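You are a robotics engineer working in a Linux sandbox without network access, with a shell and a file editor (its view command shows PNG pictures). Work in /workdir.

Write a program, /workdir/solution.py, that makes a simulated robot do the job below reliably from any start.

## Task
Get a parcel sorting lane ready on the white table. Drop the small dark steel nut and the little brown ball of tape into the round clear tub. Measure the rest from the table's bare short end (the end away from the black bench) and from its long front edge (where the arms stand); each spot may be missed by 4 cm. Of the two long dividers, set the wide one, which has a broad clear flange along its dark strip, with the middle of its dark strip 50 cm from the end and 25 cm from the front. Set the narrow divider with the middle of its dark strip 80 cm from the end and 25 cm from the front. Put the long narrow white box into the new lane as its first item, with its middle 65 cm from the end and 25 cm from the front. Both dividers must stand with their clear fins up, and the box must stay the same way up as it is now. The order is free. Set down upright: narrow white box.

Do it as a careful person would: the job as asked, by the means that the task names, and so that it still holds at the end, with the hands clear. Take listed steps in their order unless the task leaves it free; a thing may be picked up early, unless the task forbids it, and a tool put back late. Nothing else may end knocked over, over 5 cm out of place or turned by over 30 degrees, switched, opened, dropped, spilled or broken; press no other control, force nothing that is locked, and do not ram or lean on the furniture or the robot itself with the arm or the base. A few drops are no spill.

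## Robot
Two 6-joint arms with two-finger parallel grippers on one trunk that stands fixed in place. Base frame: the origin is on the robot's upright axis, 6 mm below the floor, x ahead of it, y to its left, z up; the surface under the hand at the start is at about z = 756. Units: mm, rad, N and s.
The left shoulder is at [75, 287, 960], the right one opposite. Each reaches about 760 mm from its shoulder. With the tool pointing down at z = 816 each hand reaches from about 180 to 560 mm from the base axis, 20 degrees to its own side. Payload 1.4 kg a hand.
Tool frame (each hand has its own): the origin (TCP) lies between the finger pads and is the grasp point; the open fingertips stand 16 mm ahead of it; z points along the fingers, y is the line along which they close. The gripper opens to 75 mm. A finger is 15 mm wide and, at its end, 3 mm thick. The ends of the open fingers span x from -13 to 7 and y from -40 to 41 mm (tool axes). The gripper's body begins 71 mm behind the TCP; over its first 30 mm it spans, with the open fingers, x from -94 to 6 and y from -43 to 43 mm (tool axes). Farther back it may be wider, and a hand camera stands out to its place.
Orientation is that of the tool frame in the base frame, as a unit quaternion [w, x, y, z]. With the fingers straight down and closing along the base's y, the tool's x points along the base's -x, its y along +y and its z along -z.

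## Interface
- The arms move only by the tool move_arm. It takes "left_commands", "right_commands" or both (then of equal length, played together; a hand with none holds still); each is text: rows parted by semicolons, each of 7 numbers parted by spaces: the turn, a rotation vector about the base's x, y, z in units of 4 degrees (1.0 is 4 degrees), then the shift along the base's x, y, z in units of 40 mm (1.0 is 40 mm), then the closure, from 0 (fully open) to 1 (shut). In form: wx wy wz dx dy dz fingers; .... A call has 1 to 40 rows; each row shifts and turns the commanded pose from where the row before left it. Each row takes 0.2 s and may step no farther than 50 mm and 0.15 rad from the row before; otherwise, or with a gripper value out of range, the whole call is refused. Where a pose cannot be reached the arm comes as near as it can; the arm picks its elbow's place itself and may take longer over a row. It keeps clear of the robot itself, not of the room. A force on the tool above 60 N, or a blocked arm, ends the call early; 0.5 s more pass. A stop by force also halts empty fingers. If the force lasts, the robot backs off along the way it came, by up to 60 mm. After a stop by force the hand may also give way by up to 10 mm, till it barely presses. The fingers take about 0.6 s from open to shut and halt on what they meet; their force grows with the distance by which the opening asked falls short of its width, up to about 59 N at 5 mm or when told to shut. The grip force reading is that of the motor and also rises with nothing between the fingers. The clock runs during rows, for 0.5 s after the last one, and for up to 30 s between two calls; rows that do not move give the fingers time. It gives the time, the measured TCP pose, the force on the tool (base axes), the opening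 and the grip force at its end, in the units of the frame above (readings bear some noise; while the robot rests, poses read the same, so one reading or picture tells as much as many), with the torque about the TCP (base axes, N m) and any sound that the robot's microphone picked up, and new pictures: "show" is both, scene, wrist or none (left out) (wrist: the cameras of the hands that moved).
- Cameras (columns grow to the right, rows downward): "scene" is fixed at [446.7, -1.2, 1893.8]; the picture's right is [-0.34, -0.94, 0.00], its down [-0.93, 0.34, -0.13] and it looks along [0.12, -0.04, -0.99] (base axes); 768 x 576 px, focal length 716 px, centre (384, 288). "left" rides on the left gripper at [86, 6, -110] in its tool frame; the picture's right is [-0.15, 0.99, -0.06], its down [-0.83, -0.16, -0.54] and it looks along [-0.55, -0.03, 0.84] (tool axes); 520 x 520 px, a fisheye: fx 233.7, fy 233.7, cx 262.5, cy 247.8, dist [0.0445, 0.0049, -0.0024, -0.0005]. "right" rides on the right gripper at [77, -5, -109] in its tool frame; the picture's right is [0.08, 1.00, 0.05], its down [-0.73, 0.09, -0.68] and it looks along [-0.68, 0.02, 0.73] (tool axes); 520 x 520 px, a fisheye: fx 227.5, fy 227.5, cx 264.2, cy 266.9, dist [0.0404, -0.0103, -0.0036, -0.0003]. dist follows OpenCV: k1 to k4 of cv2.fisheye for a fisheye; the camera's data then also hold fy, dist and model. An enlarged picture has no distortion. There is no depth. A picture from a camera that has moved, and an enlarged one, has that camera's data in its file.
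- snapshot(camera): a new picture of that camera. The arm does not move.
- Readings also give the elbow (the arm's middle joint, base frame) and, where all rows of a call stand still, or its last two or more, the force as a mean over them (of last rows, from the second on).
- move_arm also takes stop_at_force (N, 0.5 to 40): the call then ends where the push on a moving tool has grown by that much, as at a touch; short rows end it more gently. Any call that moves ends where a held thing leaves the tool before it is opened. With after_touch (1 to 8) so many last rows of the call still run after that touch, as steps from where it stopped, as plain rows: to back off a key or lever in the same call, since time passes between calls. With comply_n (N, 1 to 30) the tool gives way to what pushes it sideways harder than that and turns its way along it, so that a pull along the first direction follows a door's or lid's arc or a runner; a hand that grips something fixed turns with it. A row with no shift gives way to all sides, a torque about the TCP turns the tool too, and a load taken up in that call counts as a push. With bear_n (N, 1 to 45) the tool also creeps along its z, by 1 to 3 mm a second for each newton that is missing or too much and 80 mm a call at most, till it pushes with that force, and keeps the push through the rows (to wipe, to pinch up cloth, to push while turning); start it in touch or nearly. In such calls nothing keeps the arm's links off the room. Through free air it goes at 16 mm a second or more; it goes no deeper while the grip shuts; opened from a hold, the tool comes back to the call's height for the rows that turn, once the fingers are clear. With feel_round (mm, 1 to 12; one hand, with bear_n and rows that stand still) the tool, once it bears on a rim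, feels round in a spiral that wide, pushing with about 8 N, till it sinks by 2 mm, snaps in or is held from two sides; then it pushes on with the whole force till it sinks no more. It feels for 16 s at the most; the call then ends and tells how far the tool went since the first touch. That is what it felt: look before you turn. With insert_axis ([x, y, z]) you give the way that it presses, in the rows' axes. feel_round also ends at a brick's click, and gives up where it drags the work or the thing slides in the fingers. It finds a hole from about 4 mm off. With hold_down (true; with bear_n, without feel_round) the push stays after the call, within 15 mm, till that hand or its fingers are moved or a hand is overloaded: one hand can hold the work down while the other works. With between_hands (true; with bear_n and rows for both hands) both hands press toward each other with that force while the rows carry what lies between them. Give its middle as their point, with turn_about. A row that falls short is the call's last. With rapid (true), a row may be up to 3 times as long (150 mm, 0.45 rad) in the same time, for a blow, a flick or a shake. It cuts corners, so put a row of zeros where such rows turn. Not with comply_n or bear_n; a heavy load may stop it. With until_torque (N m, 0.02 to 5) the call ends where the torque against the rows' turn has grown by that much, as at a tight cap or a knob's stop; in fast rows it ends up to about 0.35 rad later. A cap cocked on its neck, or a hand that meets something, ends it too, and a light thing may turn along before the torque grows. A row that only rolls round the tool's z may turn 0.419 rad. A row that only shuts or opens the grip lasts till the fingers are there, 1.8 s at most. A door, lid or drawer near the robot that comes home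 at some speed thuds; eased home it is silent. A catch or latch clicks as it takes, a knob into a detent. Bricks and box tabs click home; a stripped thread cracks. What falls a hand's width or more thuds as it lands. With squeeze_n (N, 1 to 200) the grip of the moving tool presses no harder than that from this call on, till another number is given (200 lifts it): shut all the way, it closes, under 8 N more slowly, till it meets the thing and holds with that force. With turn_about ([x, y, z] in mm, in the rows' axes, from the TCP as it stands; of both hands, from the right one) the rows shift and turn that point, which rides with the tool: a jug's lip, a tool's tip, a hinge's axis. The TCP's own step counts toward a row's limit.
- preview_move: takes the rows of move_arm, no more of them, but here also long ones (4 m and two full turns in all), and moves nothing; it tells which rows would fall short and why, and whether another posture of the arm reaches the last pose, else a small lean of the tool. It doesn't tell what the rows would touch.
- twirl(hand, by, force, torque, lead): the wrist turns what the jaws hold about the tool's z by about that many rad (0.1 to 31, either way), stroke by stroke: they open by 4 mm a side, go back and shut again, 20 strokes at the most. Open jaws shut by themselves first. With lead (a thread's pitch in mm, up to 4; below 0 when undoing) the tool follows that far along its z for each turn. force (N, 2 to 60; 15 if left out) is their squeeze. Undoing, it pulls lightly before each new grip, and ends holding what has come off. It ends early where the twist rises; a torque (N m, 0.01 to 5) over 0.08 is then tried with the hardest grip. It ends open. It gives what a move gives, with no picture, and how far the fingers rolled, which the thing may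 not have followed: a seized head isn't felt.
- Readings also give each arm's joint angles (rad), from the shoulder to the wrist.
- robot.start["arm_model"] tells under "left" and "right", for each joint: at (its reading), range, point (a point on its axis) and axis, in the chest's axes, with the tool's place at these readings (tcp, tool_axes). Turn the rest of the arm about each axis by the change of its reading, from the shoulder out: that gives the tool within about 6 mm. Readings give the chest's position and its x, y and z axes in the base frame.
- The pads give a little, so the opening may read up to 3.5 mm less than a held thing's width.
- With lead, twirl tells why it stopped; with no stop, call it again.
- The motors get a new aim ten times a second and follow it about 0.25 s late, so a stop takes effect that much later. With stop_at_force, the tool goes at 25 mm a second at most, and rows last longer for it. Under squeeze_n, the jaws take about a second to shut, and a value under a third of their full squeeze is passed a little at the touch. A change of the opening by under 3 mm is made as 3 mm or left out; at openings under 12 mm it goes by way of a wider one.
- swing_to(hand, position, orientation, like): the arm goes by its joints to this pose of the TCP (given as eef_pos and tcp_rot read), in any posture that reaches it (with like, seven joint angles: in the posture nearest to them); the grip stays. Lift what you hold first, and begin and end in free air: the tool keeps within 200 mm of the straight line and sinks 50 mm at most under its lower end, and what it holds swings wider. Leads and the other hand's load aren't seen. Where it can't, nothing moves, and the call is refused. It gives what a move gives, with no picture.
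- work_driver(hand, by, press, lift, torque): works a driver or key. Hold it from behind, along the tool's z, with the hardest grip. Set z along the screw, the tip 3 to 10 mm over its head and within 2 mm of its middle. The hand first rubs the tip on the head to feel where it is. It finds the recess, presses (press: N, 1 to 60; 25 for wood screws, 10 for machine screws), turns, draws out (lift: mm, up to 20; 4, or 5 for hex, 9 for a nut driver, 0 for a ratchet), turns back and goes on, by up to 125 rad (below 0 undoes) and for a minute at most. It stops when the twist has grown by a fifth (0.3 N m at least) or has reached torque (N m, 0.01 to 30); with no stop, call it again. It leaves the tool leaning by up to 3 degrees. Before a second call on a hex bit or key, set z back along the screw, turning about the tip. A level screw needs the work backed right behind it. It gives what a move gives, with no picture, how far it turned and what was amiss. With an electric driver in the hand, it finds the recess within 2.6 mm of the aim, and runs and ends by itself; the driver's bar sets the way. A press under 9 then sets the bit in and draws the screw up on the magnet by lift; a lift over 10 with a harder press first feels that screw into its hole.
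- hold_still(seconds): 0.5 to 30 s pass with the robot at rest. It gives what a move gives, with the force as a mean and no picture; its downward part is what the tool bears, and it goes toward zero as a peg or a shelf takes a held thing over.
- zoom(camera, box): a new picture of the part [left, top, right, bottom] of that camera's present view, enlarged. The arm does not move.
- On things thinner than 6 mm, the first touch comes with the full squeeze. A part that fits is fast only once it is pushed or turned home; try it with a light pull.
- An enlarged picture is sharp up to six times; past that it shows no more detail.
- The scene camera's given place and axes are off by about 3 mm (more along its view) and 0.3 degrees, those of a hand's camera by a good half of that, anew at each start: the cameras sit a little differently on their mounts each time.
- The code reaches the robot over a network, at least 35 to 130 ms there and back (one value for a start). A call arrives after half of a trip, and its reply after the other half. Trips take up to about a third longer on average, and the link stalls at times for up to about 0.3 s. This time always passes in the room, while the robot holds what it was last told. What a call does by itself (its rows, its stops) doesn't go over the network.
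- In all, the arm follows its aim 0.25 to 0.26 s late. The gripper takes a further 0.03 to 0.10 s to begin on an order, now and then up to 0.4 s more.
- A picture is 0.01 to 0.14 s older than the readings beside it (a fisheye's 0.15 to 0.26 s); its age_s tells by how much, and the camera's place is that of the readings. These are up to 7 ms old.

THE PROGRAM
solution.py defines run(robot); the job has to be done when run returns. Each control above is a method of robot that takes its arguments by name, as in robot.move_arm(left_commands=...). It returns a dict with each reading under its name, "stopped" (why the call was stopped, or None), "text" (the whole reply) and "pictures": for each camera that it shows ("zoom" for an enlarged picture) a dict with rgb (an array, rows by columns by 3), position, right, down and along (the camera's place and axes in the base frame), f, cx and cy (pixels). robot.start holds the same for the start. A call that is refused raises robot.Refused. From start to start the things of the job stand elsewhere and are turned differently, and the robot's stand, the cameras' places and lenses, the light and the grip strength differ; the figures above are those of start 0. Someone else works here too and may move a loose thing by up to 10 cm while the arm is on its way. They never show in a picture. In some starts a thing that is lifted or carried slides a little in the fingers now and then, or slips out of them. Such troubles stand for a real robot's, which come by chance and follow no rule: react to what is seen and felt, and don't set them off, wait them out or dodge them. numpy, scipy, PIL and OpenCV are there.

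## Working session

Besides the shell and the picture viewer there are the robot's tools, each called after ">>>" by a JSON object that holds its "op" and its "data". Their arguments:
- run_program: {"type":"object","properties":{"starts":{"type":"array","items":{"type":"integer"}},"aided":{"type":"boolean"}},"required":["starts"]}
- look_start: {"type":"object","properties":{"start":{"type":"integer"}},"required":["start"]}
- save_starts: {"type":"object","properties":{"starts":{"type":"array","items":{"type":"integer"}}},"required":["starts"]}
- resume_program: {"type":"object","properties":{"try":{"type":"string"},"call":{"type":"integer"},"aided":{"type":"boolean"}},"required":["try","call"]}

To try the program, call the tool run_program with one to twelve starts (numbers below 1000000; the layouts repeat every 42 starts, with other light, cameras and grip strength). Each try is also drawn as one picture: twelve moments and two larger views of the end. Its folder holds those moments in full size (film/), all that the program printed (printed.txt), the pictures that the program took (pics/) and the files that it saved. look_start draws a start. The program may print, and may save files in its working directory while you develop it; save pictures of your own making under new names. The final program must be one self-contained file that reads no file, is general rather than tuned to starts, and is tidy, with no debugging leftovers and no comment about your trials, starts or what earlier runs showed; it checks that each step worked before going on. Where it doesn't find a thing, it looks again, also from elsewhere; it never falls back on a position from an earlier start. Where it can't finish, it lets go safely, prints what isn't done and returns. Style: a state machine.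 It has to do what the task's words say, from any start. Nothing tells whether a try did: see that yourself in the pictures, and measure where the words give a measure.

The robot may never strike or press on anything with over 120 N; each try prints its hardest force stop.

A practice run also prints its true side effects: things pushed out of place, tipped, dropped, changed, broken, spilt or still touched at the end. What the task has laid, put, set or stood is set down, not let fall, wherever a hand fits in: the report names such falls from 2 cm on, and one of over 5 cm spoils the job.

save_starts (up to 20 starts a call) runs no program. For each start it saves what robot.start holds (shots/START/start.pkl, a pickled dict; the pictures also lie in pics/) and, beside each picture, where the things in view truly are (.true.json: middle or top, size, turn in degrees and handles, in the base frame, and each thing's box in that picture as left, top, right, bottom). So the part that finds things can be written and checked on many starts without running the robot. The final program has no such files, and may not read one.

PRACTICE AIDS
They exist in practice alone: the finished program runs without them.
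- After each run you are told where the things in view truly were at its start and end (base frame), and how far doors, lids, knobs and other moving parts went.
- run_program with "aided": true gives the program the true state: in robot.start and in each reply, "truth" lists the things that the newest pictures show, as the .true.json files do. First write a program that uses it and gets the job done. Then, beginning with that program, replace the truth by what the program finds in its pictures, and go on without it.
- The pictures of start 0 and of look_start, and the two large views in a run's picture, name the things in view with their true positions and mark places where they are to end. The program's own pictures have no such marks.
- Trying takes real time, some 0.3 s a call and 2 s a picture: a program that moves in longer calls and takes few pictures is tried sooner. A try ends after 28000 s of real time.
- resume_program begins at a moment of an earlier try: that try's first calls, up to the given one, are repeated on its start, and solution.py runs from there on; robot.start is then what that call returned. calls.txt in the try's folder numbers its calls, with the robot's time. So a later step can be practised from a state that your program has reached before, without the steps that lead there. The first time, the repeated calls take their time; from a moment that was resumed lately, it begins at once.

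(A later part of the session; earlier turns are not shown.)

```bash
cd /workdir; cat > tab.py <<'E'
import json,pickle,glob,numpy as np,sys
def truth(i):
    T={}
    for c in ['left','right','scene']:
        for t in json.load(open(f'shots/{i}/pics/000_{c}.true.json'))['things']:
            T[t['name']]=t
    return T
if __name__=='__main__':
  names=set()
  for i in range(52):
    T=truth(i); names|=set(T)
    d=pickle.load(open(f'shots/{i}/start.pkl','rb'))
    s=f'{i:2d} '
    for n in ['steel nut','tape wad','clear tub','wide lane divider','lane divider','narrow white box']:
        t=T.get(n)
        if t is None: s+=' |   --- '; continue
        s+=f"|{t['centre'][0]:4.0f} {t['centre'][1]:4.0f}"
        if 'lane' in n or 'box' in n: s+=f" {t['yaw']:4.0f}"
    t=T.get('third lane')
    s+=f" | {t['top']} {t['yaw']}" if t else ''
    print(s)
  print(names)
E
python3 tab.py
```

```text
 0 | 530 -275| 620 -154| 661 -491| 617   56  -92| 621  148  -93| 670  325  -90 | [548.0, -247.0, 756.0] -93.0
 1 | 278 -186| 354 -264| 428 -449| 376   47  -90| 377  139  -91| 512  318   -2 | [512.0, -261.0, 743.0] -91.0
 2 | 417 -223| 476 -179| 457 -397| 394   74  -90| 394  166  -90| 483  266  -78 | [529.0, -232.0, 754.0] -90.0
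 3 | 665 -133| 411 -158| 631 -422| 486   85  -98| 527  235  -86| 641  343   92 | [570.0, -161.0, 756.0] -86.0
 4 | 555 -358| 510 -314| 567 -561| 589    9  -95| 598  100  -96| 544  264 -167 | [491.0, -289.0, 757.0] -96.0
 5  |   --- | 439 -287| 572 -514| 586   14  -92| 582  133  -94| 550  295  -54 | [503.0, -260.0, 746.0] -94.0
 6  |   --- | 374 -123| 549 -431| 562   27  107| 521  209  -88| 650  329   90 | [527.0, -189.0, 757.0] -87.0
 7  |   --- | 512 -136| 691 -356| 543   66  -71| 587  234  -86| 662  391   16 | [561.0, -167.0, 743.0] -86.0
 8 | 568 -152| 563 -278| 555 -425| 524   77  -90| 525  169  -91| 452  339   57 | [466.0, -228.0, 748.0] -91.0
 9 | 468  211| 374  203| 528    3| 253  373  -50| 195  444  -51|  51  575  143 | [538.0, 211.0, 744.0] -51.0
10  |   --- | 453 -267| 567 -443| 653   25  -98| 632  157  -96| 692  317 -115 | [533.0, -233.0, 742.0] -96.0
11  |   --- | 393 -164| 605 -457| 385   69  -86| 380  161  -87| 410  295   61 | [550.0, -229.0, 742.0] -87.0
12 | 571 -166| 393 -134| 571 -377| 576  -21  -86| 556  165  -96| 641  318   59 | [471.0, -226.0, 754.0] -96.0
13 | 389 -172| 321 -211| 535 -248| 416  106   93| 434  229  -89| 512  366   62 | [550.0, -167.0, 758.0] -89.0
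14 | 530 -250| 385  -92| 517 -391| 575   54  -90| 538  188  -92| 552  343  -25 | [486.0, -209.0, 757.0] -92.0
15 | 238 -255| 234  -88| 399 -453| 402   49  -96| 413  141  -97| 462  286 -146 | [475.0, -267.0, 742.0] -97.0
16  |   --- | 462 -207| 596 -492| 661   40  -94| 668  132  -95| 654  302  137 | [536.0, -257.0, 747.0] -94.0
17 | 521 -221| 327 -376| 499 -465| 415  -36 -103| 414  114  -92| 588  233   83 | [528.0, -288.0, 753.0] -92.0
18  |   --- | 356 -197| 633 -397| 432   51 -108| 427  254  -86| 462  403   59 | [535.0, -167.0, 751.0] -86.0
19 | 593 -262| 532 -156| 712 -288| 582  167  -83| 572  258  -84| 578  428    5 | [522.0, -148.0, 752.0] -84.0
20 | 612 -215| 570 -149| 656 -346| 605  108  -83| 586  243  -86| 636  405 -130 | [532.0, -159.0, 747.0] -86.0
21 | 520 -195| 452 -275| 553 -423| 562   79  -92| 566  171  -93| 596  303  116 | [461.0, -223.0, 741.0] -92.0
22  |   --- | 364 -299| 542 -491| 503   28  -98| 557  148  -93| 603  305   79 | [450.0, -245.0, 749.0] -93.0
23 | 646  -81| 328  -32| 613 -270| 418  125  -98| 463  272  -86| 443  404  132 | [573.0, -178.0, 744.0] -86.0
24 | 552 -270| 455  -49| 590 -402| 579  124  -90| 580  216  -91| 572  361  138 | [483.0, -181.0, 745.0] -90.0
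25 | 570 -232| 298 -225| 635 -393| 471   -3   84| 407  146  -89| 574  269  110 | [540.0, -250.0, 759.0] -89.0
26 | 536 -126| 354 -250| 519 -455| 510   77  -94| 517  169  -95| 623  294  -97 | [485.0, -228.0, 760.0] -95.0
27 | 595  -88| 639  -32| 600 -308| 625  108  -88| 546  233  -84| 525  417  155 | [534.0, -169.0, 758.0] -84.0
28 | 468 -181| 510 -176| 492 -422| 509   32 -104| 586  152  -96| 662  293  164 | [480.0, -237.0, 744.0] -96.0
29 | 617 -224| 495 -395| 663 -486| 573  -88   73| 642   78  -96| 714  249  -65 | [503.0, -308.0, 753.0] -96.0
30 | 659 -153| 536  -65| 602 -449| 618   64  -87| 614  156  -88| 533  349   30 | [523.0, -246.0, 747.0] -88.0
31 | 561 -308| 455 -259| 579 -421| 545  -85  -85| 602   96  -96| 605  262 -170 | [514.0, -295.0, 740.0] -95.0
32  |   --- | 300 -219| 474 -266| 373   84  -84| 364  175  -85| 546  291   84 | [545.0, -208.0, 741.0] -85.0
33 | 466 -108| 317   -6| 534 -284| 422  137  -86| 378  259  -85| 352  371  -73 | [546.0, -126.0, 744.0] -85.0
34 | 598 -176| 355 -185| 493 -356| 389   52  -76| 436  228  -87| 411  400 -142 | [480.0, -168.0, 750.0] -87.0
35 | 627 -179| 497 -258| 634 -422| 595   26   81| 537  174  -87| 501  300   86 | [501.0, -227.0, 751.0] -85.0
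36 | 432 -367| 465 -226| 481 -522| 375   74  -86| 370  166  -87| 354  353   65 | [514.0, -225.0, 742.0] -87.0
37  |   --- | 355 -105| 571 -467| 501  116  -83| 490  207  -83| 484  340 -112 | [500.0, -192.0, 745.0] -83.0
38 | 508 -209| 443 -292| 614 -450| 488   53   90| 493  205  -86| 553  363  101 | [560.0, -189.0, 759.0] -85.0
39  |   --- | 467 -228| 597 -448| 473    5  -84| 560  178  -84| 528  335  -41 | [487.0, -221.0, 750.0] -87.0
40 | 352 -211| 393  -15| 598 -275| 441  106  -97| 451  244  -93| 566  383  -85 | [505.0, -203.0, 754.0] -93.0
41  |   --- | 400 -103| 532 -450| 384   70  -88| 381  162  -89| 480  320   19 | [537.0, -232.0, 755.0] -89.0
42 | 530 -275| 618 -153| 661 -491| 617   56  -92| 621  148  -93| 670  325  -90 | [548.0, -247.0, 756.0] -93.0
43 | 278 -186| 352 -264| 428 -449| 376   47  -90| 377  139  -91| 512  318   -2 | [512.0, -261.0, 743.0] -91.0
44 | 417 -223| 474 -176| 457 -397| 394   74  -90| 394  166  -90| 483  266  -78 | [529.0, -232.0, 754.0] -90.0
45 | 665 -133| 411 -158| 631 -422| 486   85  -98| 527  235  -86| 641  343   92 | [570.0, -161.0, 756.0] -86.0
46 | 555 -358| 508 -311| 567 -561| 589    9  -95| 598  100  -96| 544  264 -167 | [491.0, -289.0, 757.0] -96.0
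47 | 548 -311| 437 -285| 572 -514| 586   14  -92| 582  133  -94| 550  295  -54 | [503.0, -260.0, 746.0] -94.0
48 | 612 -242| 374 -121| 549 -431| 562   27  107| 521  209  -88| 650  329   90 | [527.0, -189.0, 757.0] -87.0
49 | 656 -136| 516 -140| 691 -356| 543   66  -71| 587  234  -86| 662  391   16 | [561.0, -167.0, 743.0] -86.0
50 | 568 -152| 563 -279| 555 -425| 524   77  -90| 525  169  -91| 452  339   57 | [466.0, -228.0, 748.0] -91.0
51 | 468  211| 374  205| 528    3| 253  373  -50| 195  444  -51|  51  575  143 | [538.0, 211.0, 744.0] -51.0
{'tape wad', 'third lane', 'steel nut', 'lane divider', 'clear tub', 'narrow white box', 'second lane edge', 'second lane', 'wide lane divider'}
```

```bash
cd /workdir; cat > ortho.py <<'E'
import numpy as np, cv2, pickle
from tab import truth
def project(p, P):
    d=P-np.array(p['position'])
    x=d@np.array(p['right']); y=d@np.array(p['down']); z=d@np.array(p['along'])
    if p.get('model')=='fisheye':
        r=np.hypot(x,y)+1e-9; th=np.arctan2(r,z); k=p['dist']
        td=th*(1+k[0]*th**2+k[1]*th**4+k[2]*th**6+k[3]*th**8)
        return np.stack([p['cx']+p['f']*td*x/r, p['cy']+p.get('fy',p['f'])*td*y/r],-1)
    x=x/z;y=y/z
    if 'dist' in p:
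        k=list(p['dist'])+[0]*5; r2=x*x+y*y; s=1+k[0]*r2+k[1]*r2**2+k[4]*r2**3
        x,y=x*s+2*k[2]*x*y+k[3]*(r2+2*x*x), y*s+k[2]*(r2+2*y*y)+2*k[3]*x*y
    return np.stack([p['cx']+p['f']*x,p['cy']+p.get('fy',p['f'])*y],-1)
def ortho(p,z,x0=0,x1=1100,y0=-850,y1=750,res=3):
    xs=np.arange(x1,x0,-res); ys=np.arange(y1,y0,-res)
    X,Y=np.meshgrid(xs,ys,indexing='ij')
    uv=project(p,np.stack([X,Y,np.full(X.shape,z)],-1).astype(float)).astype(np.float32)
    return cv2.remap(p['rgb'],uv[...,0],uv[...,1],cv2.INTER_LINEAR)
if __name__=='__main__':
    from PIL import Image
    for i in range(52):
        d=pickle.load(open(f'shots/{i}/start.pkl','rb'))
        p=d['pictures']['scene']
        T=truth(i)
        print(i,p['position'],p['along'],p['f'],p.get('dist'),p.get('model'),d['left_eef_pos'],d['right_eef_pos'],[T[n]['size'] for n in ['narrow white box','clear tub','tape wad','wide lane divider','lane divider']],T.get('steel nut',{}).get('size'))
    for k,rng in enumerate([range(18,30),range(30,42)]):
        ims=[]
        for i in rng:
            d=pickle.load(open(f'shots/{i}/start.pkl','rb'))
            o=ortho(d['pictures']['scene'],truth(i)['third lane']['top'][2])
            cv2.putText(o,str(i),(5,20),0,0.7,(255,255,0),2)
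            ims.append(o)
        Image.fromarray(np.vstack([np.hstack(ims[j:j+3]) for j in range(0,12,3)])).save(f'view/o{k}.png')
E
python3 ortho.py | sed 's/\.0\b//g; s/  */ /g'
```

```text
0 [ 4.4670e+02 -1.2000e+00 1.8938e+03] [ 0.1195 -0.043 -0.9919] 715.6 None None [254.6, 94.4, 1023] [319.7, -230.6, 1022.5] [[66, 190, 90], [143, 139, 75], [28, 24, 21], [116, 398, 47], [61, 398, 47]] [14, 12, 6]
1 [ 714.9 33.8 1820.9] [-0.3199 -0.1069 -0.9414] 609.6 None None [267.1, 60, 1005.9] [317.5, -230.4, 1005.2] [[64, 207, 90], [145, 142, 71], [32, 27, 21], [116, 398, 47], [61, 398, 47]] [16, 14, 7]
2 [ 640.2 201.1 1748.9] [-0.1803 -0.2826 -0.9421] 683.9 None None [263.1, 64.9, 1018.4] [299.8, -140.6, 1018] [[59, 199, 81], [139, 136, 73], [30, 26, 22], [116, 398, 47], [61, 398, 47]] [14, 12, 7]
3 [ 780.9 -204.7 1855.1] [-0.2502 0.1376 -0.9584] 568.3 None None [302.5, 139.6, 1019.2] [305, -137.4, 1019.3] [[65, 205, 83], [142, 138, 72], [28, 24, 23], [116, 398, 47], [61, 398, 47]] [14, 12, 6]
4 [ 654.9 41.6 1915.3] [-0.1763 -0.2033 -0.9631] 531.1 None None [307.1, 299.3, 1022.4] [212.8, -509, 1021.9] [[57, 211, 79], [146, 142, 75], [32, 28, 22], [116, 398, 47], [61, 398, 47]] [15, 13, 7]
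5 [ 436.6 -410.8 1860.4] [ 0.0228 0.2384 -0.9709] 517.9 None None [268.3, 55.5, 1019.5] [221.6, -496.1, 1019.4] [[64, 188, 91], [161, 157, 81], [32, 28, 22], [116, 398, 47], [61, 398, 47]] None
6 [ 528. -317. 1834.5] [-0.07 0.175 -0.9821] 517.5 None None [251.2, 105.2, 1022.2] [252, -477.4, 1024.7] [[62, 197, 86], [159, 155, 75], [32, 28, 21], [116, 398, 47], [61, 398, 47]] None
7 [ 597.2 69.6 1900.1] [-0.0685 -0.0915 -0.9934] 431.5 None None [300.8, 147.5, 1014.1] [262.5, -459.1, 1011.6] [[58, 186, 87], [139, 135, 80], [32, 28, 23], [116, 398, 47], [61, 398, 47]] None
8 [ 738.7 -150.3 1845.9] [-0.2667 0.075 -0.9609] 688.6 None None [265.6, 67, 1012.9] [244.9, -483.4, 1009.9] [[58, 206, 82], [156, 152, 73], [31, 27, 23], [116, 398, 47], [61, 398, 47]] [16, 14, 7]
9 [ 347. 454.1 1947.6] [-0.0046 -0.1517 -0.9884] 791.3 None None [317.6, 358.3, 1015.5] [305.7, -299.6, 1015.4] [[66, 197, 85], [158, 154, 80], [31, 27, 23], [116, 398, 47], [61, 398, 47]] [15, 13, 7]
10 [ 592. -32.8 1858.9] [-0.0082 -0.0497 -0.9987] 492.7 None None [264.4, 70.6, 1013.3] [297, -159.5, 1016.5] [[66, 194, 90], [142, 139, 80], [29, 25, 22], [116, 398, 47], [61, 398, 47]] None
11 [ 495. -318.1 1865.6] [-0.0455 0.1614 -0.9858] 489.6 None None [260.9, 76.2, 1012.9] [240.9, -484.4, 1011] [[61, 211, 81], [154, 151, 79], [30, 26, 21], [116, 398, 47], [61, 398, 47]] None
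12 [ 705. 159.3 1813.7] [-0.1631 -0.2025 -0.9656] 592 None None [259.6, 86.9, 1024.1] [289.3, -164.6, 1024] [[66, 203, 84], [158, 154, 79], [28, 25, 21], [116, 398, 47], [61, 398, 47]] [14, 12, 6]
13 [ 628.4 -27.4 1890.3] [-0.1232 -0.0018 -0.9924] 472.2 None None [254.4, 99.9, 1019.7] [298.9, -146.9, 1020.1] [[60, 193, 85], [156, 153, 71], [29, 25, 22], [116, 398, 47], [61, 398, 47]] [15, 13, 7]
14 [ 770.1 201.3 1807.6] [-0.2911 -0.2356 -0.9272] 684.1 None None [256.4, 87.2, 1028.1] [253.4, -476.8, 1026.9] [[62, 198, 80], [145, 142, 81], [30, 26, 23], [116, 398, 47], [61, 398, 47]] [15, 13, 6]
15 [ 478.2 205.1 2189.8] [-0.0682 -0.1718 -0.9828] 786.4 None None [259.9, 86.1, 1002.8] [289.6, -163.9, 1002.3] [[58, 192, 84], [154, 150, 70], [29, 25, 23], [116, 398, 47], [61, 398, 47]] [16, 13, 6]
16 [ 585.8 -7.1 1902.7] [-0.0434 -0.1517 -0.9875] 410 None None [260.4, 78.3, 1012.8] [236.2, -491.1, 1011] [[63, 199, 86], [147, 143, 74], [32, 28, 22], [116, 398, 47], [61, 398, 47]] None
17 [ 302.6 132.5 1801.8] [ 0.1681 -0.215 -0.962 ] 620.1 None None [305.1, 299.8, 1024.9] [211.9, -505.6, 1025.2] [[59, 215, 86], [139, 136, 80], [29, 25, 21], [116, 398, 47], [61, 398, 47]] [15, 13, 7]
18 [ 462. 105.9 1934. ] [-0.0209 -0.1246 -0.992 ] 480.9 None None [252.2, 101.8, 1017.7] [261.7, -467.3, 1015.7] [[60, 205, 81], [155, 151, 76], [28, 24, 23], [116, 398, 47], [61, 398, 47]] None
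19 [7.9720e+02 8.0000e-01 1.8794e+03] [-0.2825 0.0038 -0.9593] 635.1 None None [253.6, 99.7, 1014] [268.4, -456.4, 1012.6] [[64, 206, 80], [149, 145, 70], [28, 24, 22], [116, 398, 47], [61, 398, 47]] [14, 12, 7]
20 [ 616.6 58.6 1914.3] [-0.1224 -0.1292 -0.984 ] 509.5 None None [254.7, 105.6, 1015.9] [265.4, -462.7, 1014.5] [[65, 191, 85], [153, 149, 77], [30, 26, 20], [116, 398, 47], [61, 398, 47]] [16, 14, 7]
21 [ 575. 21.4 1842.5] [-0.0554 -0.1145 -0.9919] 534.8 None None [266, 62, 1009] [300.6, -152.1, 1012] [[59, 206, 90], [143, 139, 77], [30, 26, 22], [116, 398, 47], [61, 398, 47]] [16, 14, 7]
22 [ 610.7 -0. 1885.4] [-0.1199 -0.1434 -0.9824] 502 None None [268.6, 45.8, 1018.5] [232.4, -494.2, 1016.1] [[65, 216, 85], [153, 149, 77], [30, 26, 23], [116, 398, 47], [61, 398, 47]] None
23 [ 511.2 83.4 1886.8] [-0.1032 -0.1424 -0.9844] 561 None None [287.8, 168.1, 1007.4] [273.4, -443.9, 1004.4] [[66, 210, 86], [148, 144, 72], [31, 27, 22], [116, 398, 47], [61, 398, 47]] [16, 13, 6]
24 [ 696.4 -9.9 1873.9] [-0.2177 -0.0286 -0.9756] 659.9 None None [301, 140.3, 1009.9] [258.8, -464.4, 1007.4] [[58, 197, 85], [143, 139, 73], [31, 27, 23], [116, 398, 47], [61, 398, 47]] [16, 14, 7]
25 [ 671.3 -276.1 1839.1] [-0.161 0.1605 -0.9738] 529.2 None None [263.7, 67.4, 1024] [234.7, -491.9, 1023.1] [[60, 200, 81], [139, 136, 73], [29, 25, 22], [116, 398, 47], [61, 398, 47]] [15, 13, 7]
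26 [ 589.8 -110.8 1869.3] [-0.1375 -0.0027 -0.9905] 696.1 None None [262, 78.6, 1026.4] [288.4, -169.1, 1026.3] [[62, 212, 82], [143, 140, 75], [30, 26, 22], [116, 398, 47], [61, 398, 47]] [16, 14, 6]
27 [ 632.7 106. 1842.7] [-0.1488 -0.0618 -0.9869] 686.4 None None [298.8, 148.1, 1021.9] [252.1, -106.5, 1021.4] [[61, 190, 87], [139, 136, 73], [28, 24, 23], [116, 398, 47], [61, 398, 47]] [15, 13, 6]
28 [ 728.4 -79.4 1829.1] [-0.2621 0.0212 -0.9648] 664.9 None None [265, 60.5, 1010.5] [301.6, -139.4, 1009.7] [[65, 188, 80], [155, 151, 75], [32, 28, 24], [116, 398, 47], [61, 398, 47]] [15, 13, 7]
29 [ 660.9 82.2 1864.4] [-0.106 -0.1502 -0.983 ] 606.9 None None [305.1, 297.7, 1023.5] [310.6, -243, 1023.8] [[58, 203, 87], [147, 144, 80], [32, 28, 20], [116, 398, 47], [61, 398, 47]] [14, 12, 7]
30 [ 642.3 -419.9 1835.8] [-0.114 0.2572 -0.9596] 498.4 None None [258.6, 87.4, 1013.1] [302.1, -149.7, 1016.4] [[63, 206, 79], [160, 156, 74], [31, 27, 21], [116, 398, 47], [61, 398, 47]] [16, 14, 7]
31 [ 575. -144.5 1871.2] [-0.0015 0.0267 -0.9996] 554.4 None None [268.9, 39.8, 1007.1] [220.7, -502.5, 1006.6] [[58, 215, 79], [140, 136, 77], [28, 24, 24], [116, 398, 47], [61, 398, 47]] [15, 13, 6]
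32 [4.6960e+02 1.6000e+00 1.8663e+03] [-0.0126 -0.1424 -0.9897] 480.2 None None [257.9, 86.1, 1005.1] [251.7, -471.7, 1002.3] [[60, 201, 88], [160, 156, 72], [32, 27, 22], [116, 398, 47], [61, 398, 47]] None
33 [ 557.3 235.6 1807.1] [-0.0984 -0.2209 -0.9703] 772.5 None None [303.6, 141.3, 1010.5] [280.1, -437.6, 1006.8] [[65, 197, 83], [145, 142, 74], [32, 28, 21], [116, 398, 47], [61, 398, 47]] [15, 13, 7]
34 [ 827.1 119. 1847.8] [-0.3975 -0.1058 -0.9115] 670.6 None None [304.5, 134.1, 1014.2] [249.2, -478.1, 1012] [[62, 205, 87], [149, 145, 72], [29, 25, 22], [116, 398, 47], [61, 398, 47]] [14, 12, 6]
35 [ 645.9 -8.5 1841.6] [-0.1008 -0.0802 -0.9917] 714.8 None None [256.1, 96.5, 1022.4] [287.2, -168.2, 1022.8] [[60, 199, 90], [159, 155, 80], [31, 26, 21], [116, 398, 47], [61, 398, 47]] [14, 12, 6]
36 [ 535.9 -341.9 1905.8] [-0.1046 0.1684 -0.9802] 485.7 None None [260.7, 84.8, 1014.7] [317.8, -232.7, 1014.6] [[66, 200, 90], [156, 152, 81], [31, 27, 21], [116, 398, 47], [61, 398, 47]] [14, 12, 7]
37 [ 488.7 -330.8 1880.1] [-0.0802 0.1812 -0.9802] 455 None None [258.9, 87.5, 1009.1] [249.1, -480.2, 1006.8] [[59, 204, 92], [157, 153, 73], [28, 24, 20], [116, 398, 47], [61, 398, 47]] None
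38 [ 904.2 150.7 2213.8] [-0.3058 -0.1462 -0.9408] 791.3 None None [305.9, 298.6, 1027.3] [315.8, -235.1, 1027.3] [[66, 188, 81], [154, 150, 77], [28, 24, 23], [116, 398, 47], [61, 398, 47]] [15, 13, 6]
39 [ 442.4 -326.9 1862.5] [ 1.000e-04 2.118e-01 -9.773e-01] 512.1 None None [263.7, 73.7, 1021] [237.9, -490.3, 1018.8] [[64, 211, 91], [155, 151, 79], [32, 28, 23], [116, 398, 47], [61, 398, 47]] None
40 [ 570.8 -91.8 1863.1] [-0.0658 0.1385 -0.9882] 484.5 None None [290.1, 164.8, 1017.7] [309.2, -134.6, 1018.8] [[59, 192, 83], [156, 152, 73], [28, 24, 22], [116, 398, 47], [61, 398, 47]] [15, 13, 7]
41 [ 437.5 -3. 1902.5] [-0.0287 -0.0724 -0.997 ] 475.3 None None [253.2, 100.6, 1016] [247.4, -480.9, 1017.9] [[64, 213, 80], [159, 155, 70], [31, 27, 21], [116, 398, 47], [61, 398, 47]] None
42 [ 762.4 -212.8 1868.4] [-0.1263 0.094 -0.9875] 577.3 None None [258.4, 82.8, 1023.3] [242.1, -486.4, 1020.2] [[66, 190, 90], [143, 139, 75], [28, 24, 21], [116, 398, 47], [61, 398, 47]] [14, 12, 6]
43 [ 592. 177.7 1827.5] [-0.1051 -0.2284 -0.9679] 504 None None [268.5, 36.6, 1006.8] [305.9, -245.5, 1005] [[64, 207, 90], [145, 142, 71], [32, 27, 21], [116, 398, 47], [61, 398, 47]] [16, 14, 7]
44 [ 704.6 229.2 2100. ] [-0.1773 -0.2396 -0.9546] 791.3 None None [255.9, 89.9, 1018] [286.1, -167.3, 1017.7] [[59, 199, 81], [139, 136, 73], [30, 26, 22], [116, 398, 47], [61, 398, 47]] [14, 12, 7]
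45 [ 594. -26.7 1895.5] [-0.1102 -0.057 -0.9923] 553.4 None None [255.6, 99.1, 1018.6] [251, -472.8, 1017] [[65, 205, 83], [142, 138, 72], [28, 24, 23], [116, 398, 47], [61, 398, 47]] [14, 12, 6]
46 [ 857.9 20.1 1863.3] [-0.3163 -0.1536 -0.9362] 652.4 None None [268.5, 56, 1022.2] [215.9, -511.5, 1022.3] [[57, 211, 79], [146, 142, 75], [32, 28, 22], [116, 398, 47], [61, 398, 47]] [15, 13, 7]
47 [ 801.2 -132.3 1859.1] [-0.3138 0.003 -0.9495] 644.7 None None [305.8, 300.1, 1019.1] [222.7, -496.9, 1019.4] [[64, 188, 91], [161, 157, 81], [32, 28, 22], [116, 398, 47], [61, 398, 47]] [15, 13, 7]
48 [ 508.8 -406.2 1808. ] [-0.0842 0.2544 -0.9634] 522.1 None None [263.6, 67.8, 1023.3] [252, -477.8, 1021.6] [[62, 197, 86], [159, 155, 75], [32, 28, 21], [116, 398, 47], [61, 398, 47]] [15, 13, 6]
49 [ 189.4 -176. 1827. ] [ 0.2549 0.071 -0.9644] 653.8 None None [306, 132.9, 1014.9] [262.7, -459.6, 1011.6] [[58, 186, 87], [139, 135, 80], [32, 28, 23], [116, 398, 47], [61, 398, 47]] [15, 13, 6]
50 [ 681.3 -294.1 1835.5] [-0.1602 0.1811 -0.9703] 546.4 None None [267, 60.7, 1013.2] [293.1, -162.1, 1011.8] [[58, 206, 82], [156, 152, 73], [31, 27, 23], [116, 398, 47], [61, 398, 47]] [16, 14, 7]
51 [ 561. 626. 2248.8] [-0.159 -0.2182 -0.9629] 791.3 None None [295.4, 343.7, 1015] [305.5, -300.4, 1015.4] [[66, 197, 85], [158, 154, 80], [31, 27, 23], [116, 398, 47], [61, 398, 47]] [15, 13, 7]
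```

View /workdir/view/o0.png

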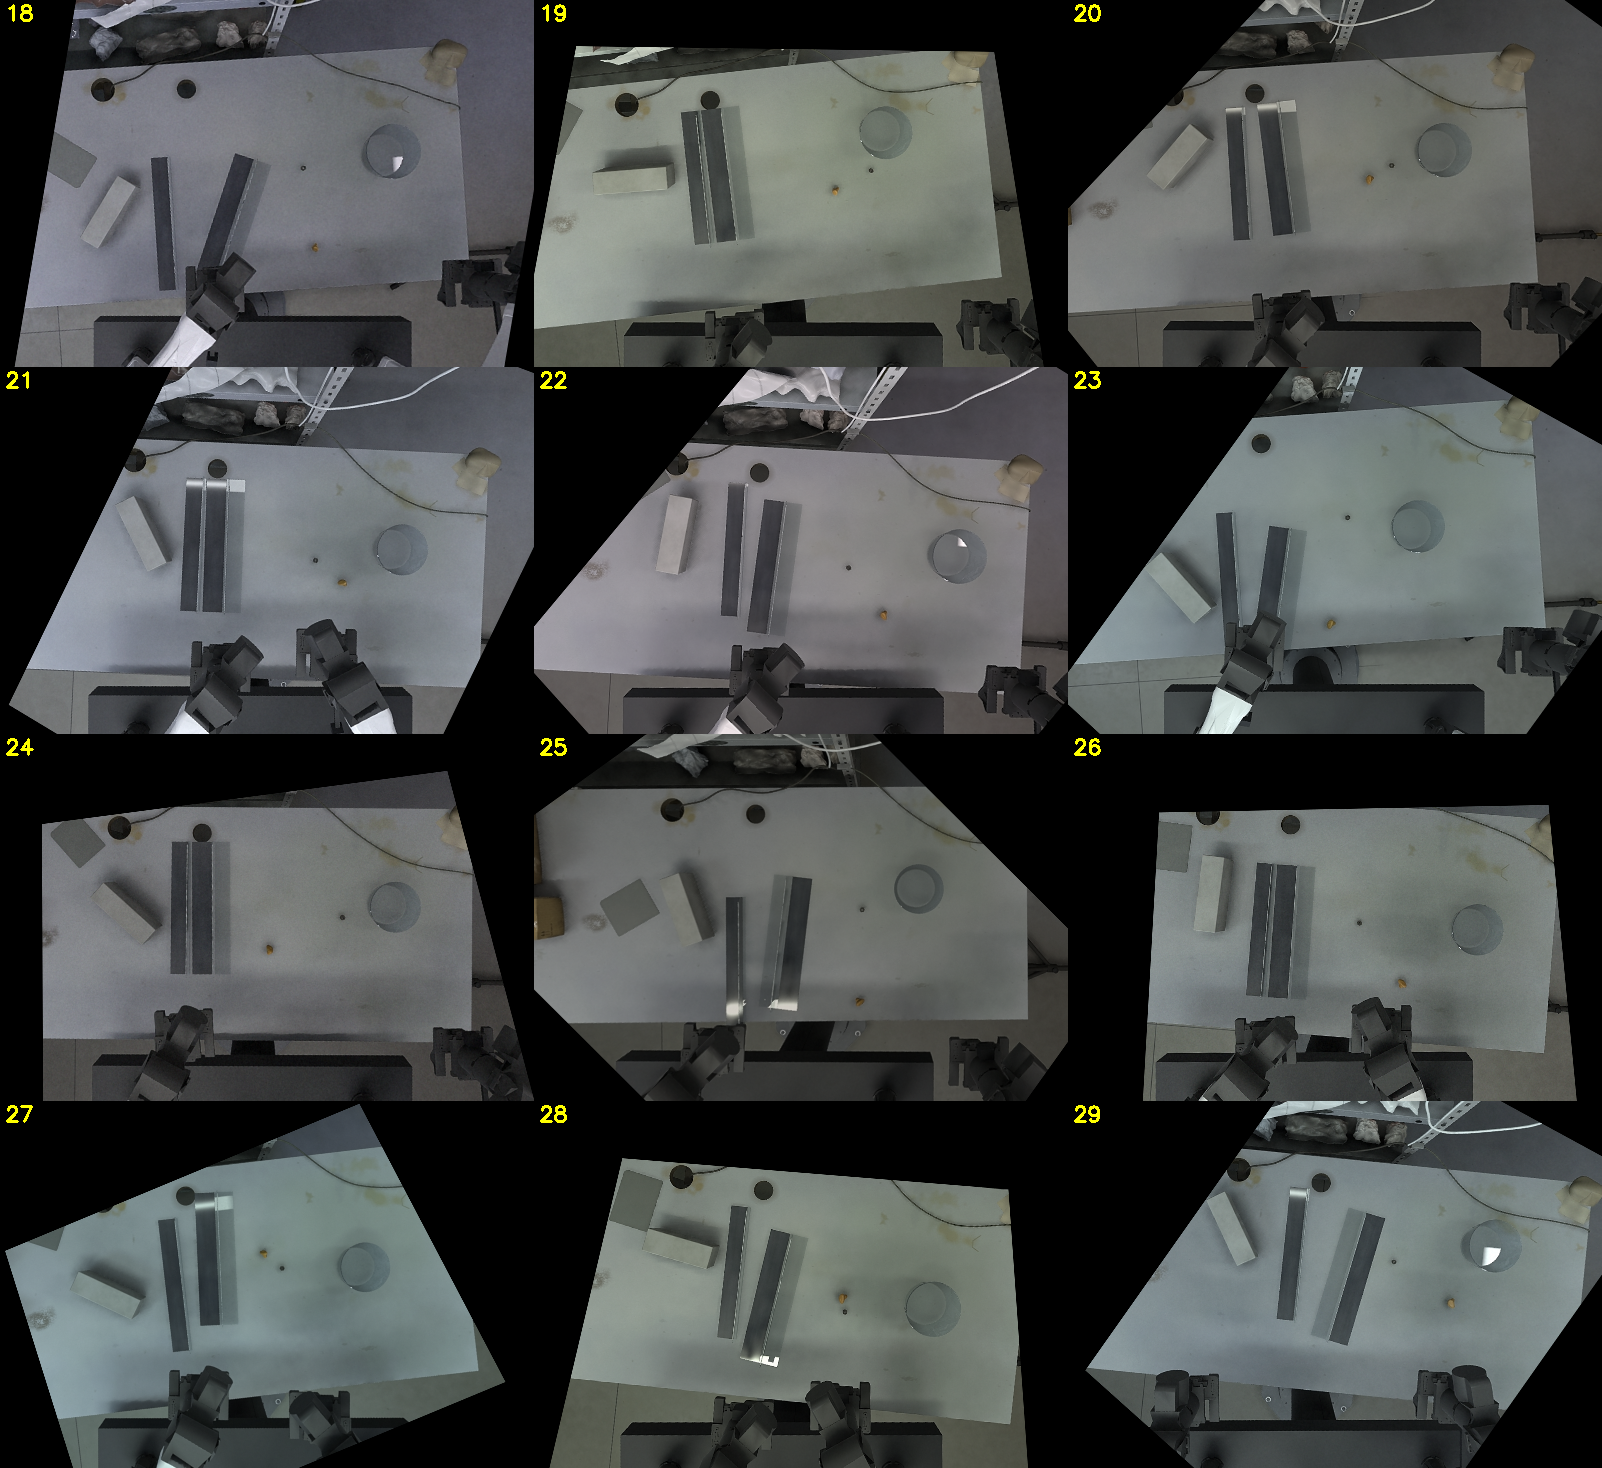

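View /workdir/view/o1.png

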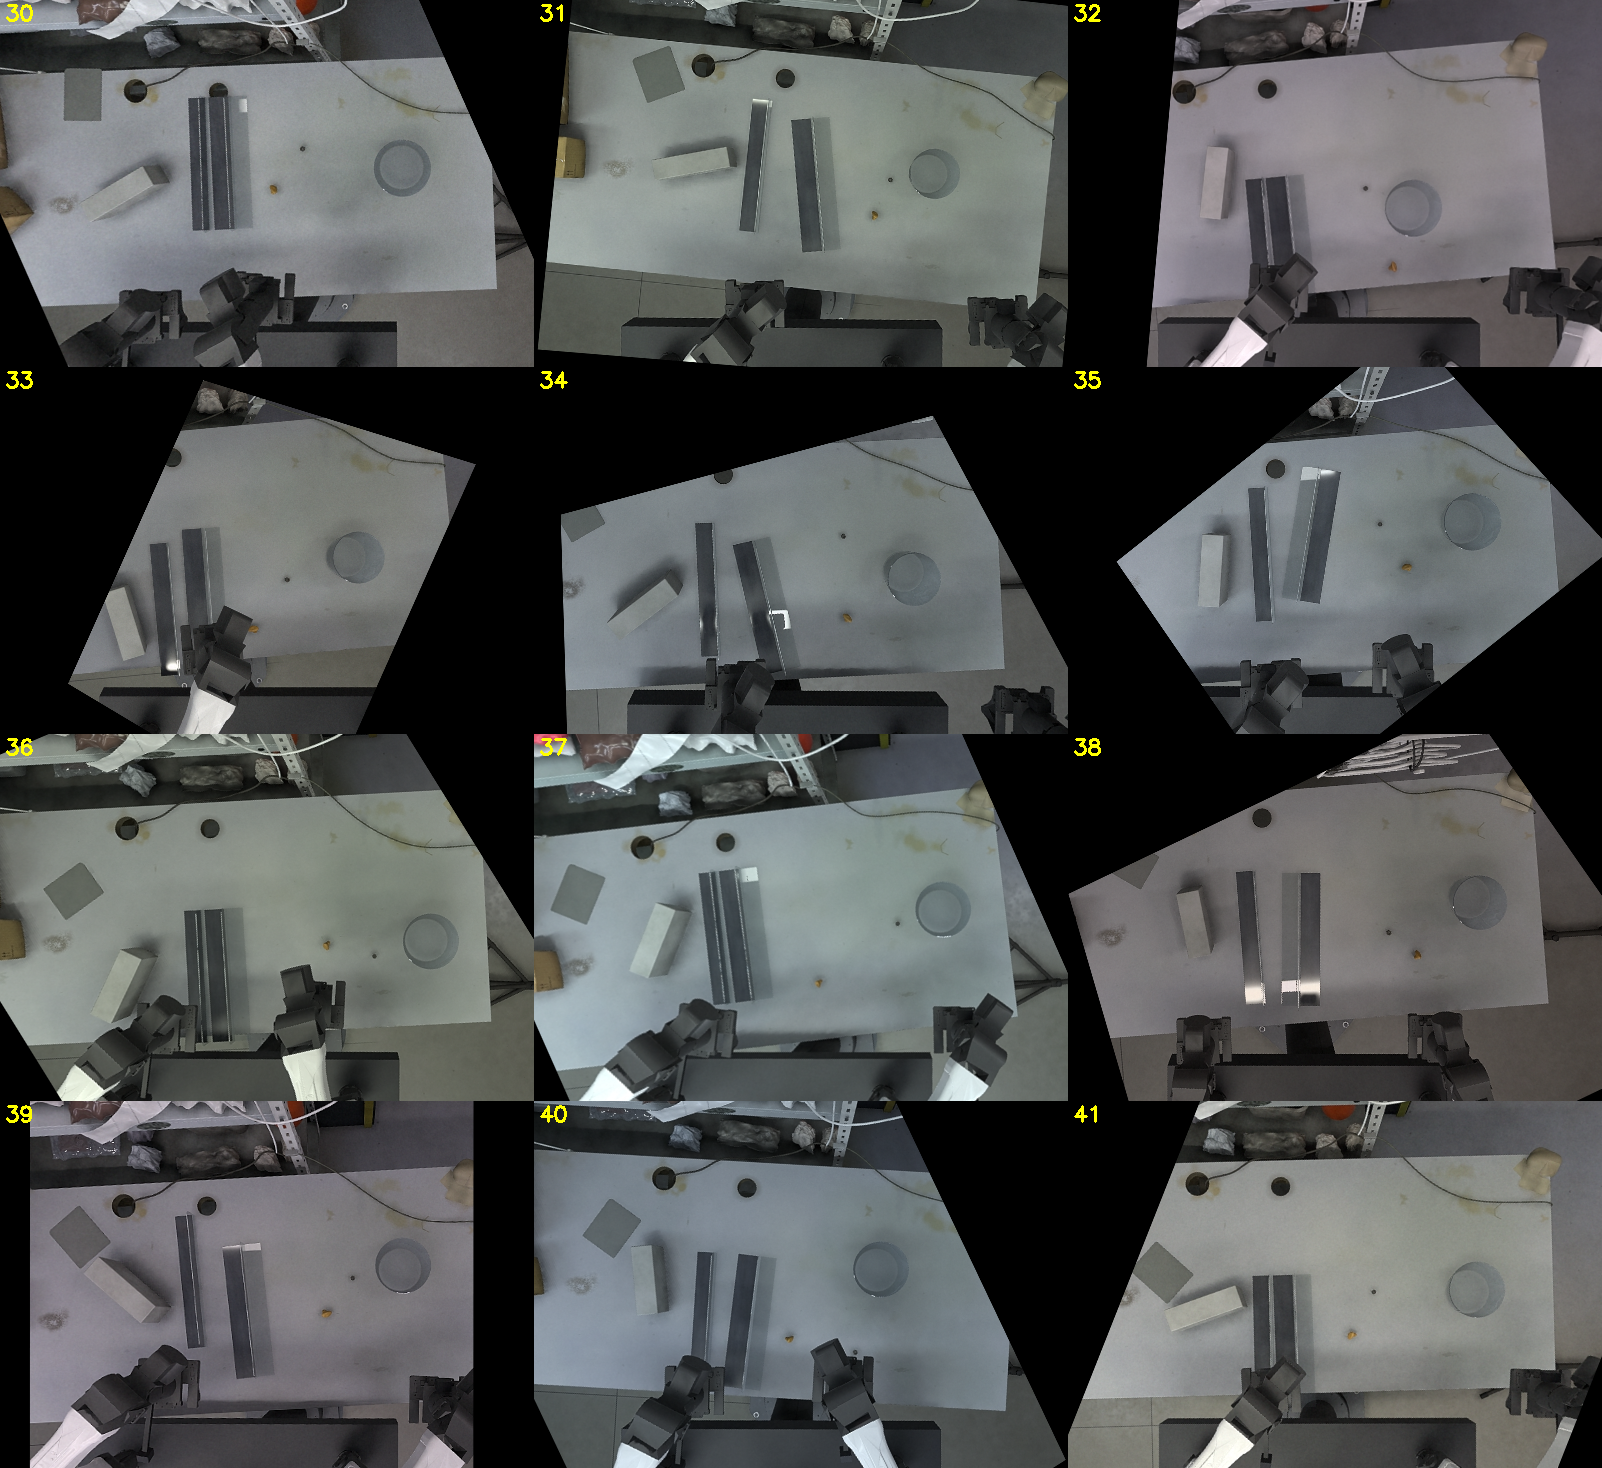

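```bash
cd /workdir; cat >> tab.py <<'E'
def frame(T):
    a=np.array(T['third lane']['top'][:2]); b=np.array(T['second lane']['top'][:2])
    ang=np.arctan2(*(b-a)[::-1])-np.arctan2(280,40)
    ev=np.array([np.cos(ang),np.sin(ang)]); eu=np.array([-ev[1],ev[0]])
    o=a-480*eu-300*ev
    return o,eu,ev,T['third lane']['top'][2],ang
E
python3 -c "
from tab import *
for i in range(42):
    T=truth(i); o,eu,ev,z,ang=frame(T)
    s=f'{i:2d} o={o.round()} a={np.degrees(ang):5.1f}'
    for n in ['steel nut','tape wad','clear tub','wide lane divider','lane divider','narrow white box']:
        t=T.get(n)
        if t is None: s+='|  ---   '; continue
        c=np.array(t['centre'][:2])-o
        s+=f'|{c@eu:4.0f}{c@ev:4.0f}'
        if 'lane' in n or 'box' in n: s+=f\" {(t['yaw']+90-np.degrees(ang)+180)%360-180:4.0f}\"
    print(s)
"
cat > solution.py <<'E'
import numpy as np
def project(p,P):
    d=np.array(P,float)-p['position']
    return np.array([p['cx']+p['f']*(d@p['right'])/(d@p['along']),p['cy']+p['f']*(d@p['down'])/(d@p['along'])])
def run(robot):
    s=robot.start
    print(s['truth'])
    T={t['name']:t for t in (s['truth'] if isinstance(s['truth'],list) else s['truth']['things'])}
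    p=s['pictures']['scene']
    for n,h,dx in [('wide lane divider',48,-170),('steel nut',48,0),('clear tub',60,0),('narrow white box',96,0)]:
        c=project(p,np.array(T[n]['centre'])+[dx,40 if dx else 0,0])
        r=robot.zoom(camera='scene',box=[int(c[0]-h*4/3),int(c[1]-h),int(c[0]+h*4/3),int(c[1]+h)])
        print({k:(v.shape if k=='rgb' else v) for k,v in r['pictures']['zoom'].items()})
        print(r['text'], list(r.keys()))
    r=robot.zoom(camera='left',box=[160,160,360,360])
    print({k:(v.shape if k=='rgb' else v) for k,v in r['pictures']['zoom'].items()})
    r=robot.preview_move(left_commands='0 0 0 10 0 -4 0')
    print(r)
    r=robot.move_arm(left_commands='0 0 0 1 0 -0.5 0;0 0 0 1 0 -0.5 0;0 0 0 0 0 -1 0;0 0 0 0 0 -1 0',show='both')
    print(r['text'])
    r=robot.move_arm(left_commands='0 0 0 0 0 0 1',show='wrist')
    print(r['text'])
    print([a for a in dir(robot) if not a.startswith('_')])
E
```

```text
 0 o=[ 224. -711.] a= -2.9| 451 283| 576 367| 242 425| 786 354    1| 878 353   -0|1057 393    3
 1 o=[ 207. -738.] a= -0.6| 553  65| 475 142| 291 218| 787 161    1| 879 161   -0|1059 294   89
 2 o=[ 227. -711.] a= -0.2| 489 188| 533 247| 315 229| 786 164    0| 878 164    0| 978 252   12
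 3 o=[ 303. -660.] a=  3.9| 501 397| 494 142| 215 343| 731 233  -12| 878 284    0| 978 405  178
 4 o=[ 146. -738.] a= -5.6| 418 370| 457 321| 217 402| 786 369    1| 878 369   -0|1036 299  -71
 5 o=[ 174. -721.] a= -3.5|  ---   | 449 238| 231 384| 759 366    1| 877 355   -1|1037 313   39
 6 o=[ 249. -682.] a=  2.6|  ---   | 553 150| 237 311| 694 345 -166| 878 312   -1| 992 447  177
 7 o=[ 298. -668.] a=  4.3|  ---   | 515 253| 282 416| 714 299   15| 878 356   -0|1029 442  102
 8 o=[ 158. -703.] a= -1.0| 558 401| 432 398| 285 392| 786 353    1| 878 352    0|1047 276  148
 9 o=[ 610. -350.] a= 39.3| 524 246| 578 168| 325 160| 786 182    1| 878 182   -0|1070 154 -166
10 o=[ 186. -680.] a= -5.8|  ---   | 438 224| 274 355| 749 394   -2| 878 359   -0|1043 403  -19
11 o=[ 274. -723.] a=  2.9|  ---   | 553 146| 250 344| 786 150    1| 878 150    0|1010 186  148
12 o=[ 122. -672.] a= -6.0| 550 393| 563 213| 340 415| 695 383   10| 878 344    0|1039 412  155
13 o=[ 262. -654.] a=  1.4| 479 139| 442  70| 399 283| 756 173 -178| 879 194   -0|1014 275  151
14 o=[ 169. -678.] a= -2.0| 441 345| 593 195| 299 337| 746 380    2| 879 338    0|1034 346   67
15 o=[ 120. -708.] a= -6.8| 464  63| 629  39| 286 247| 785 190    1| 878 190   -0|1028 221  -49
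16 o=[ 199. -712.] a= -4.5|  ---   | 524 222| 250 378| 786 401    1| 878 401   -0|1047 373 -128
17 o=[ 213. -758.] a= -1.9| 547 291| 386 102| 302 277| 728 179  -11| 878 173   -0|1003 343  175
18 o=[ 268. -666.] a=  3.9|  ---   | 462 119| 244 382| 704 212  -22| 907 221    0|1054 266  145
19 o=[ 277. -658.] a=  6.3| 359 358| 471 309| 320 473| 786 394    1| 878 394   -0|1046 419   89
20 o=[ 265. -658.] a=  3.9| 419 376| 487 339| 285 411| 741 391    3| 877 381    0|1036 442  -44
21 o=[ 142. -691.] a= -2.3| 510 358| 428 293| 284 400| 786 389    0| 878 389   -1|1011 414 -152
22 o=[ 125. -708.] a= -3.1|  ---   | 421 217| 239 405| 755 338   -5| 878 386    0|1037 423  172
23 o=[ 306. -677.] a=  3.9| 572 379| 642  65| 386 334| 793 166  -12| 936 221    0|1069 210 -142
24 o=[ 180. -659.] a= -0.4| 391 370| 612 271| 260 409| 786 394    0| 878 394   -1|1023 385 -132
25 o=[ 245. -733.] a=  0.6| 498 330| 508  58| 336 393| 728 234  173| 877 171    0| 999 339 -161
26 o=[ 146. -682.] a= -4.7| 586 342| 447 171| 257 353| 786 300    1| 878 299   -0|1012 395   -2
27 o=[ 290. -680.] a=  6.5| 554 370| 604 420| 334 350| 745 422   -5| 878 358   -1|1063 358 -122
28 o=[ 131. -683.] a= -6.0| 534 282| 544 323| 297 331| 751 301   -8| 878 365    0|1026 426 -100
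29 o=[ 156. -755.] a= -5.8| 575 405| 393 301| 319 477| 706 347  169| 878 399   -0|1055 454   31
30 o=[ 240. -736.] a=  2.1| 568 439| 660 319| 274 372| 786 406    1| 878 405   -0|1074 331  118
31 o=[ 169. -744.] a= -5.6| 472 348| 510 238| 361 377| 692 310   11| 878 350   -0|1043 337  -74
32 o=[ 291. -714.] a=  5.3|  ---   | 492  55| 429 224| 787 156    1| 878 155   -0| 977 347  169
33 o=[ 290. -631.] a=  5.1| 505 222| 620  83| 324 274| 753 200   -1| 878 167   -0| 992 151   12
34 o=[ 206. -663.] a=  3.1| 466 417| 470 174| 292 303| 705 221   11| 878 277   -0|1051 261  -55
35 o=[ 239. -729.] a=  4.5| 518 429| 449 294| 275 417| 725 413  167| 877 367   -1|1005 341  172
36 o=[ 242. -721.] a=  3.3| 343 210| 482 251| 185 250| 786 178    1| 879 179   -0|1066 173  152
37 o=[ 258. -704.] a=  6.7|  ---   | 583 166| 199 338| 786 337    0| 877 337    0|1010 346  -29
38 o=[ 300. -692.] a=  4.7| 464 247| 387 175| 215 333| 727 248  175| 878 265   -1|1031 338 -174
39 o=[ 215. -717.] a=  3.3|  ---   | 474 280| 247 397| 706 299    3| 874 396    3|1033 373   46
40 o=[ 178. -665.] a= -3.3| 463 148| 661 177| 413 397| 785 219   -4| 923 221    0|1069 328    8
41 o=[ 249. -719.] a=  1.4|  ---   | 612 166| 262 290| 786 155    1| 878 154   -0|1033 257  108
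```

>>> {"op": "run_program", "data": {"starts": [0], "aided": true}}

```text
start 0: the program ran to its end; ended at 3 s after 8 calls; force stops 0; side effects: none; picture: runs/004_start0/film.png
truly, at the start (base frame, mm): steel nut middle [530.0, -275.0, 759.0], turned -64.0 degrees; clear tub middle [661.0, -491.0, 794.0], turned 81.0 degrees; tape wad middle [620.0, -154.0, 766.0], turned 117.0 degrees; wide lane divider middle [617.0, 56.0, 780.0], turned -92.0 degrees; third lane top [548.0, -247.0, 756.0], turned -93.0 degrees; narrow white box middle [670.0, 325.0, 801.0], turned -90.0 degrees; second lane edge top [485.0, -104.0, 756.0], turned -93.0 degrees; lane divider middle [621.0, 148.0, 780.0], turned -93.0 degrees; second lane top [602.0, 31.0, 756.0], turned -93.0 degrees
truly, at the end (base frame, mm): steel nut middle [530.0, -275.0, 759.0], turned -64.0 degrees; clear tub middle [661.0, -491.0, 794.0], turned 81.0 degrees; tape wad middle [620.0, -154.0, 766.0], turned 117.0 degrees; wide lane divider middle [617.0, 56.0, 780.0], turned -92.0 degrees; third lane top [548.0, -247.0, 756.0], turned -93.0 degrees; narrow white box middle [670.0, 325.0, 801.0], turned -90.0 degrees; second lane edge top [485.0, -104.0, 756.0], turned -93.0 degrees; lane divider middle [621.0, 148.0, 780.0], turned -93.0 degrees; second lane top [602.0, 31.0, 756.0], turned -93.0 degrees
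ame': 'tape wad', 'centre': [620.0, -154.0, 766.0], 'size': [28.0, 24.0, 21.0], 'yaw': 117.0, 'tilt': 7, 'foot_top_z': [753.0, 778.0]}, {'name': 'wide lane divider', 'centre': [617.0, 56.0, 780.0], 'size': [116.0, 398.0, 47.0], 'yaw': -92.0, 'tilt': 0, 'foot_top_z': [756.0, 803.0]}, {'name': 'third lane', 'top': [548.0, -247.0, 756.0], 'size': [200.0, 540.0], 'yaw': -93.0}, {'name': 'narrow white box', 'centre': [670.0, 325.0, 801.0], 'size': [66.0, 190.0, 90.0], 'yaw': -90.0, 'tilt': 0, 'foot_top_z': [756.0, 847.0]}, {'name': 'second lane edge', 'top': [485.0, -104.0, 756.0], 'size': [90.0, 440.0], 'yaw': -93.0}, {'name': 'lane divider', 'centre': [621.0, 148.0, 780.0], 'size': [61.0, 398.0, 47.0], 'yaw': -93.0, 'tilt': 0, 'foot_top_z': [756.0, 803.0]}, {'name': 'second lane', 'top': [602.0, 31.0, 756.0], 'size': [200.0, 440.0], 'yaw': -93.0}], 'pictures': {}}
time_s: 1.7
left_eef_pos: [335.4, 91.5, 907.9]
left_tcp_rot: [0.003, 0.001, 1.0, -0.008]
left_force: [2.8, -1.6, 2.4]
left_wrist_torque: [0.03, 0.05, 0.04]
left_grip_width: 74.9
left_finger_force: 0.0
left_joint angles: [0.574, 0.435, 0.0, 1.58, 1.114, 1.562, 0.574]
left_elbow: [169.9, 229.1, 1198.9]
right_eef_pos: [319.8, -230.7, 1022.5]
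right_tcp_rot: [-0.001, 0.0, 1.0, 0.004]
right_force: [0.4, 0.5, -0.3]
right_wrist_torque: [0.02, 0.07, -0.05]
right_grip_width: 74.9
right_finger_force: 0.0
right_joint angles: [0.222, 0.164, 0.0, 1.48, 1.499, 1.564, 0.222]
right_elbow: [120.9, -286.0, 1219.9]
left joints allow a turn about the tool's z of: [2.793, -1.396]
chest position: [0.0, -0.0, 959.9]
chest axes: [[1.0, 0.0, 0.0], [0.0, 1.0, 0.0], [0.0, 0.0, 1.0]]
time_s: 2.9
left_eef_pos: [334.7, 92.3, 905.9]
left_tcp_rot: [0.003, 0.0, 1.0, -0.006]
left_force: [1.3, -0.8, 1.1]
left_mean force: [0.78, -1.21, 1.52]
left_wrist_torque: [0.05, 0.05, 0.01]
left_grip_width: 0.0
left_finger_force: 41.2
left_joint angles: [0.574, 0.435, 0.0, 1.588, 1.108, 1.562, 0.574]
left_elbow: [169.9, 229.1, 1198.9]
right_eef_pos: [319.8, -230.7, 1022.5]
right_tcp_rot: [-0.001, 0.0, 1.0, 0.004]
right_force: [0.2, 0.1, -0.5]
right_mean force: [0.11, -0.02, 0.08]
right_wrist_torque: [-0.01, 0.0, 0.01]
right_grip_width: 74.9
right_finger_force: 0.2
right_joint angles: [0.222, 0.164, 0.0, 1.48, 1.499, 1.564, 0.222]
right_elbow: [120.9, -286.0, 1219.9]
left joints allow a turn about the tool's z of: [2.793, -1.396]
chest position: [0.0, -0.0, 959.9]
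chest axes: [[1.0, 0.0, 0.0], [0.0, 1.0, 0.0], [0.0, 0.0, 1.0]]
['Refused', 'start']
```

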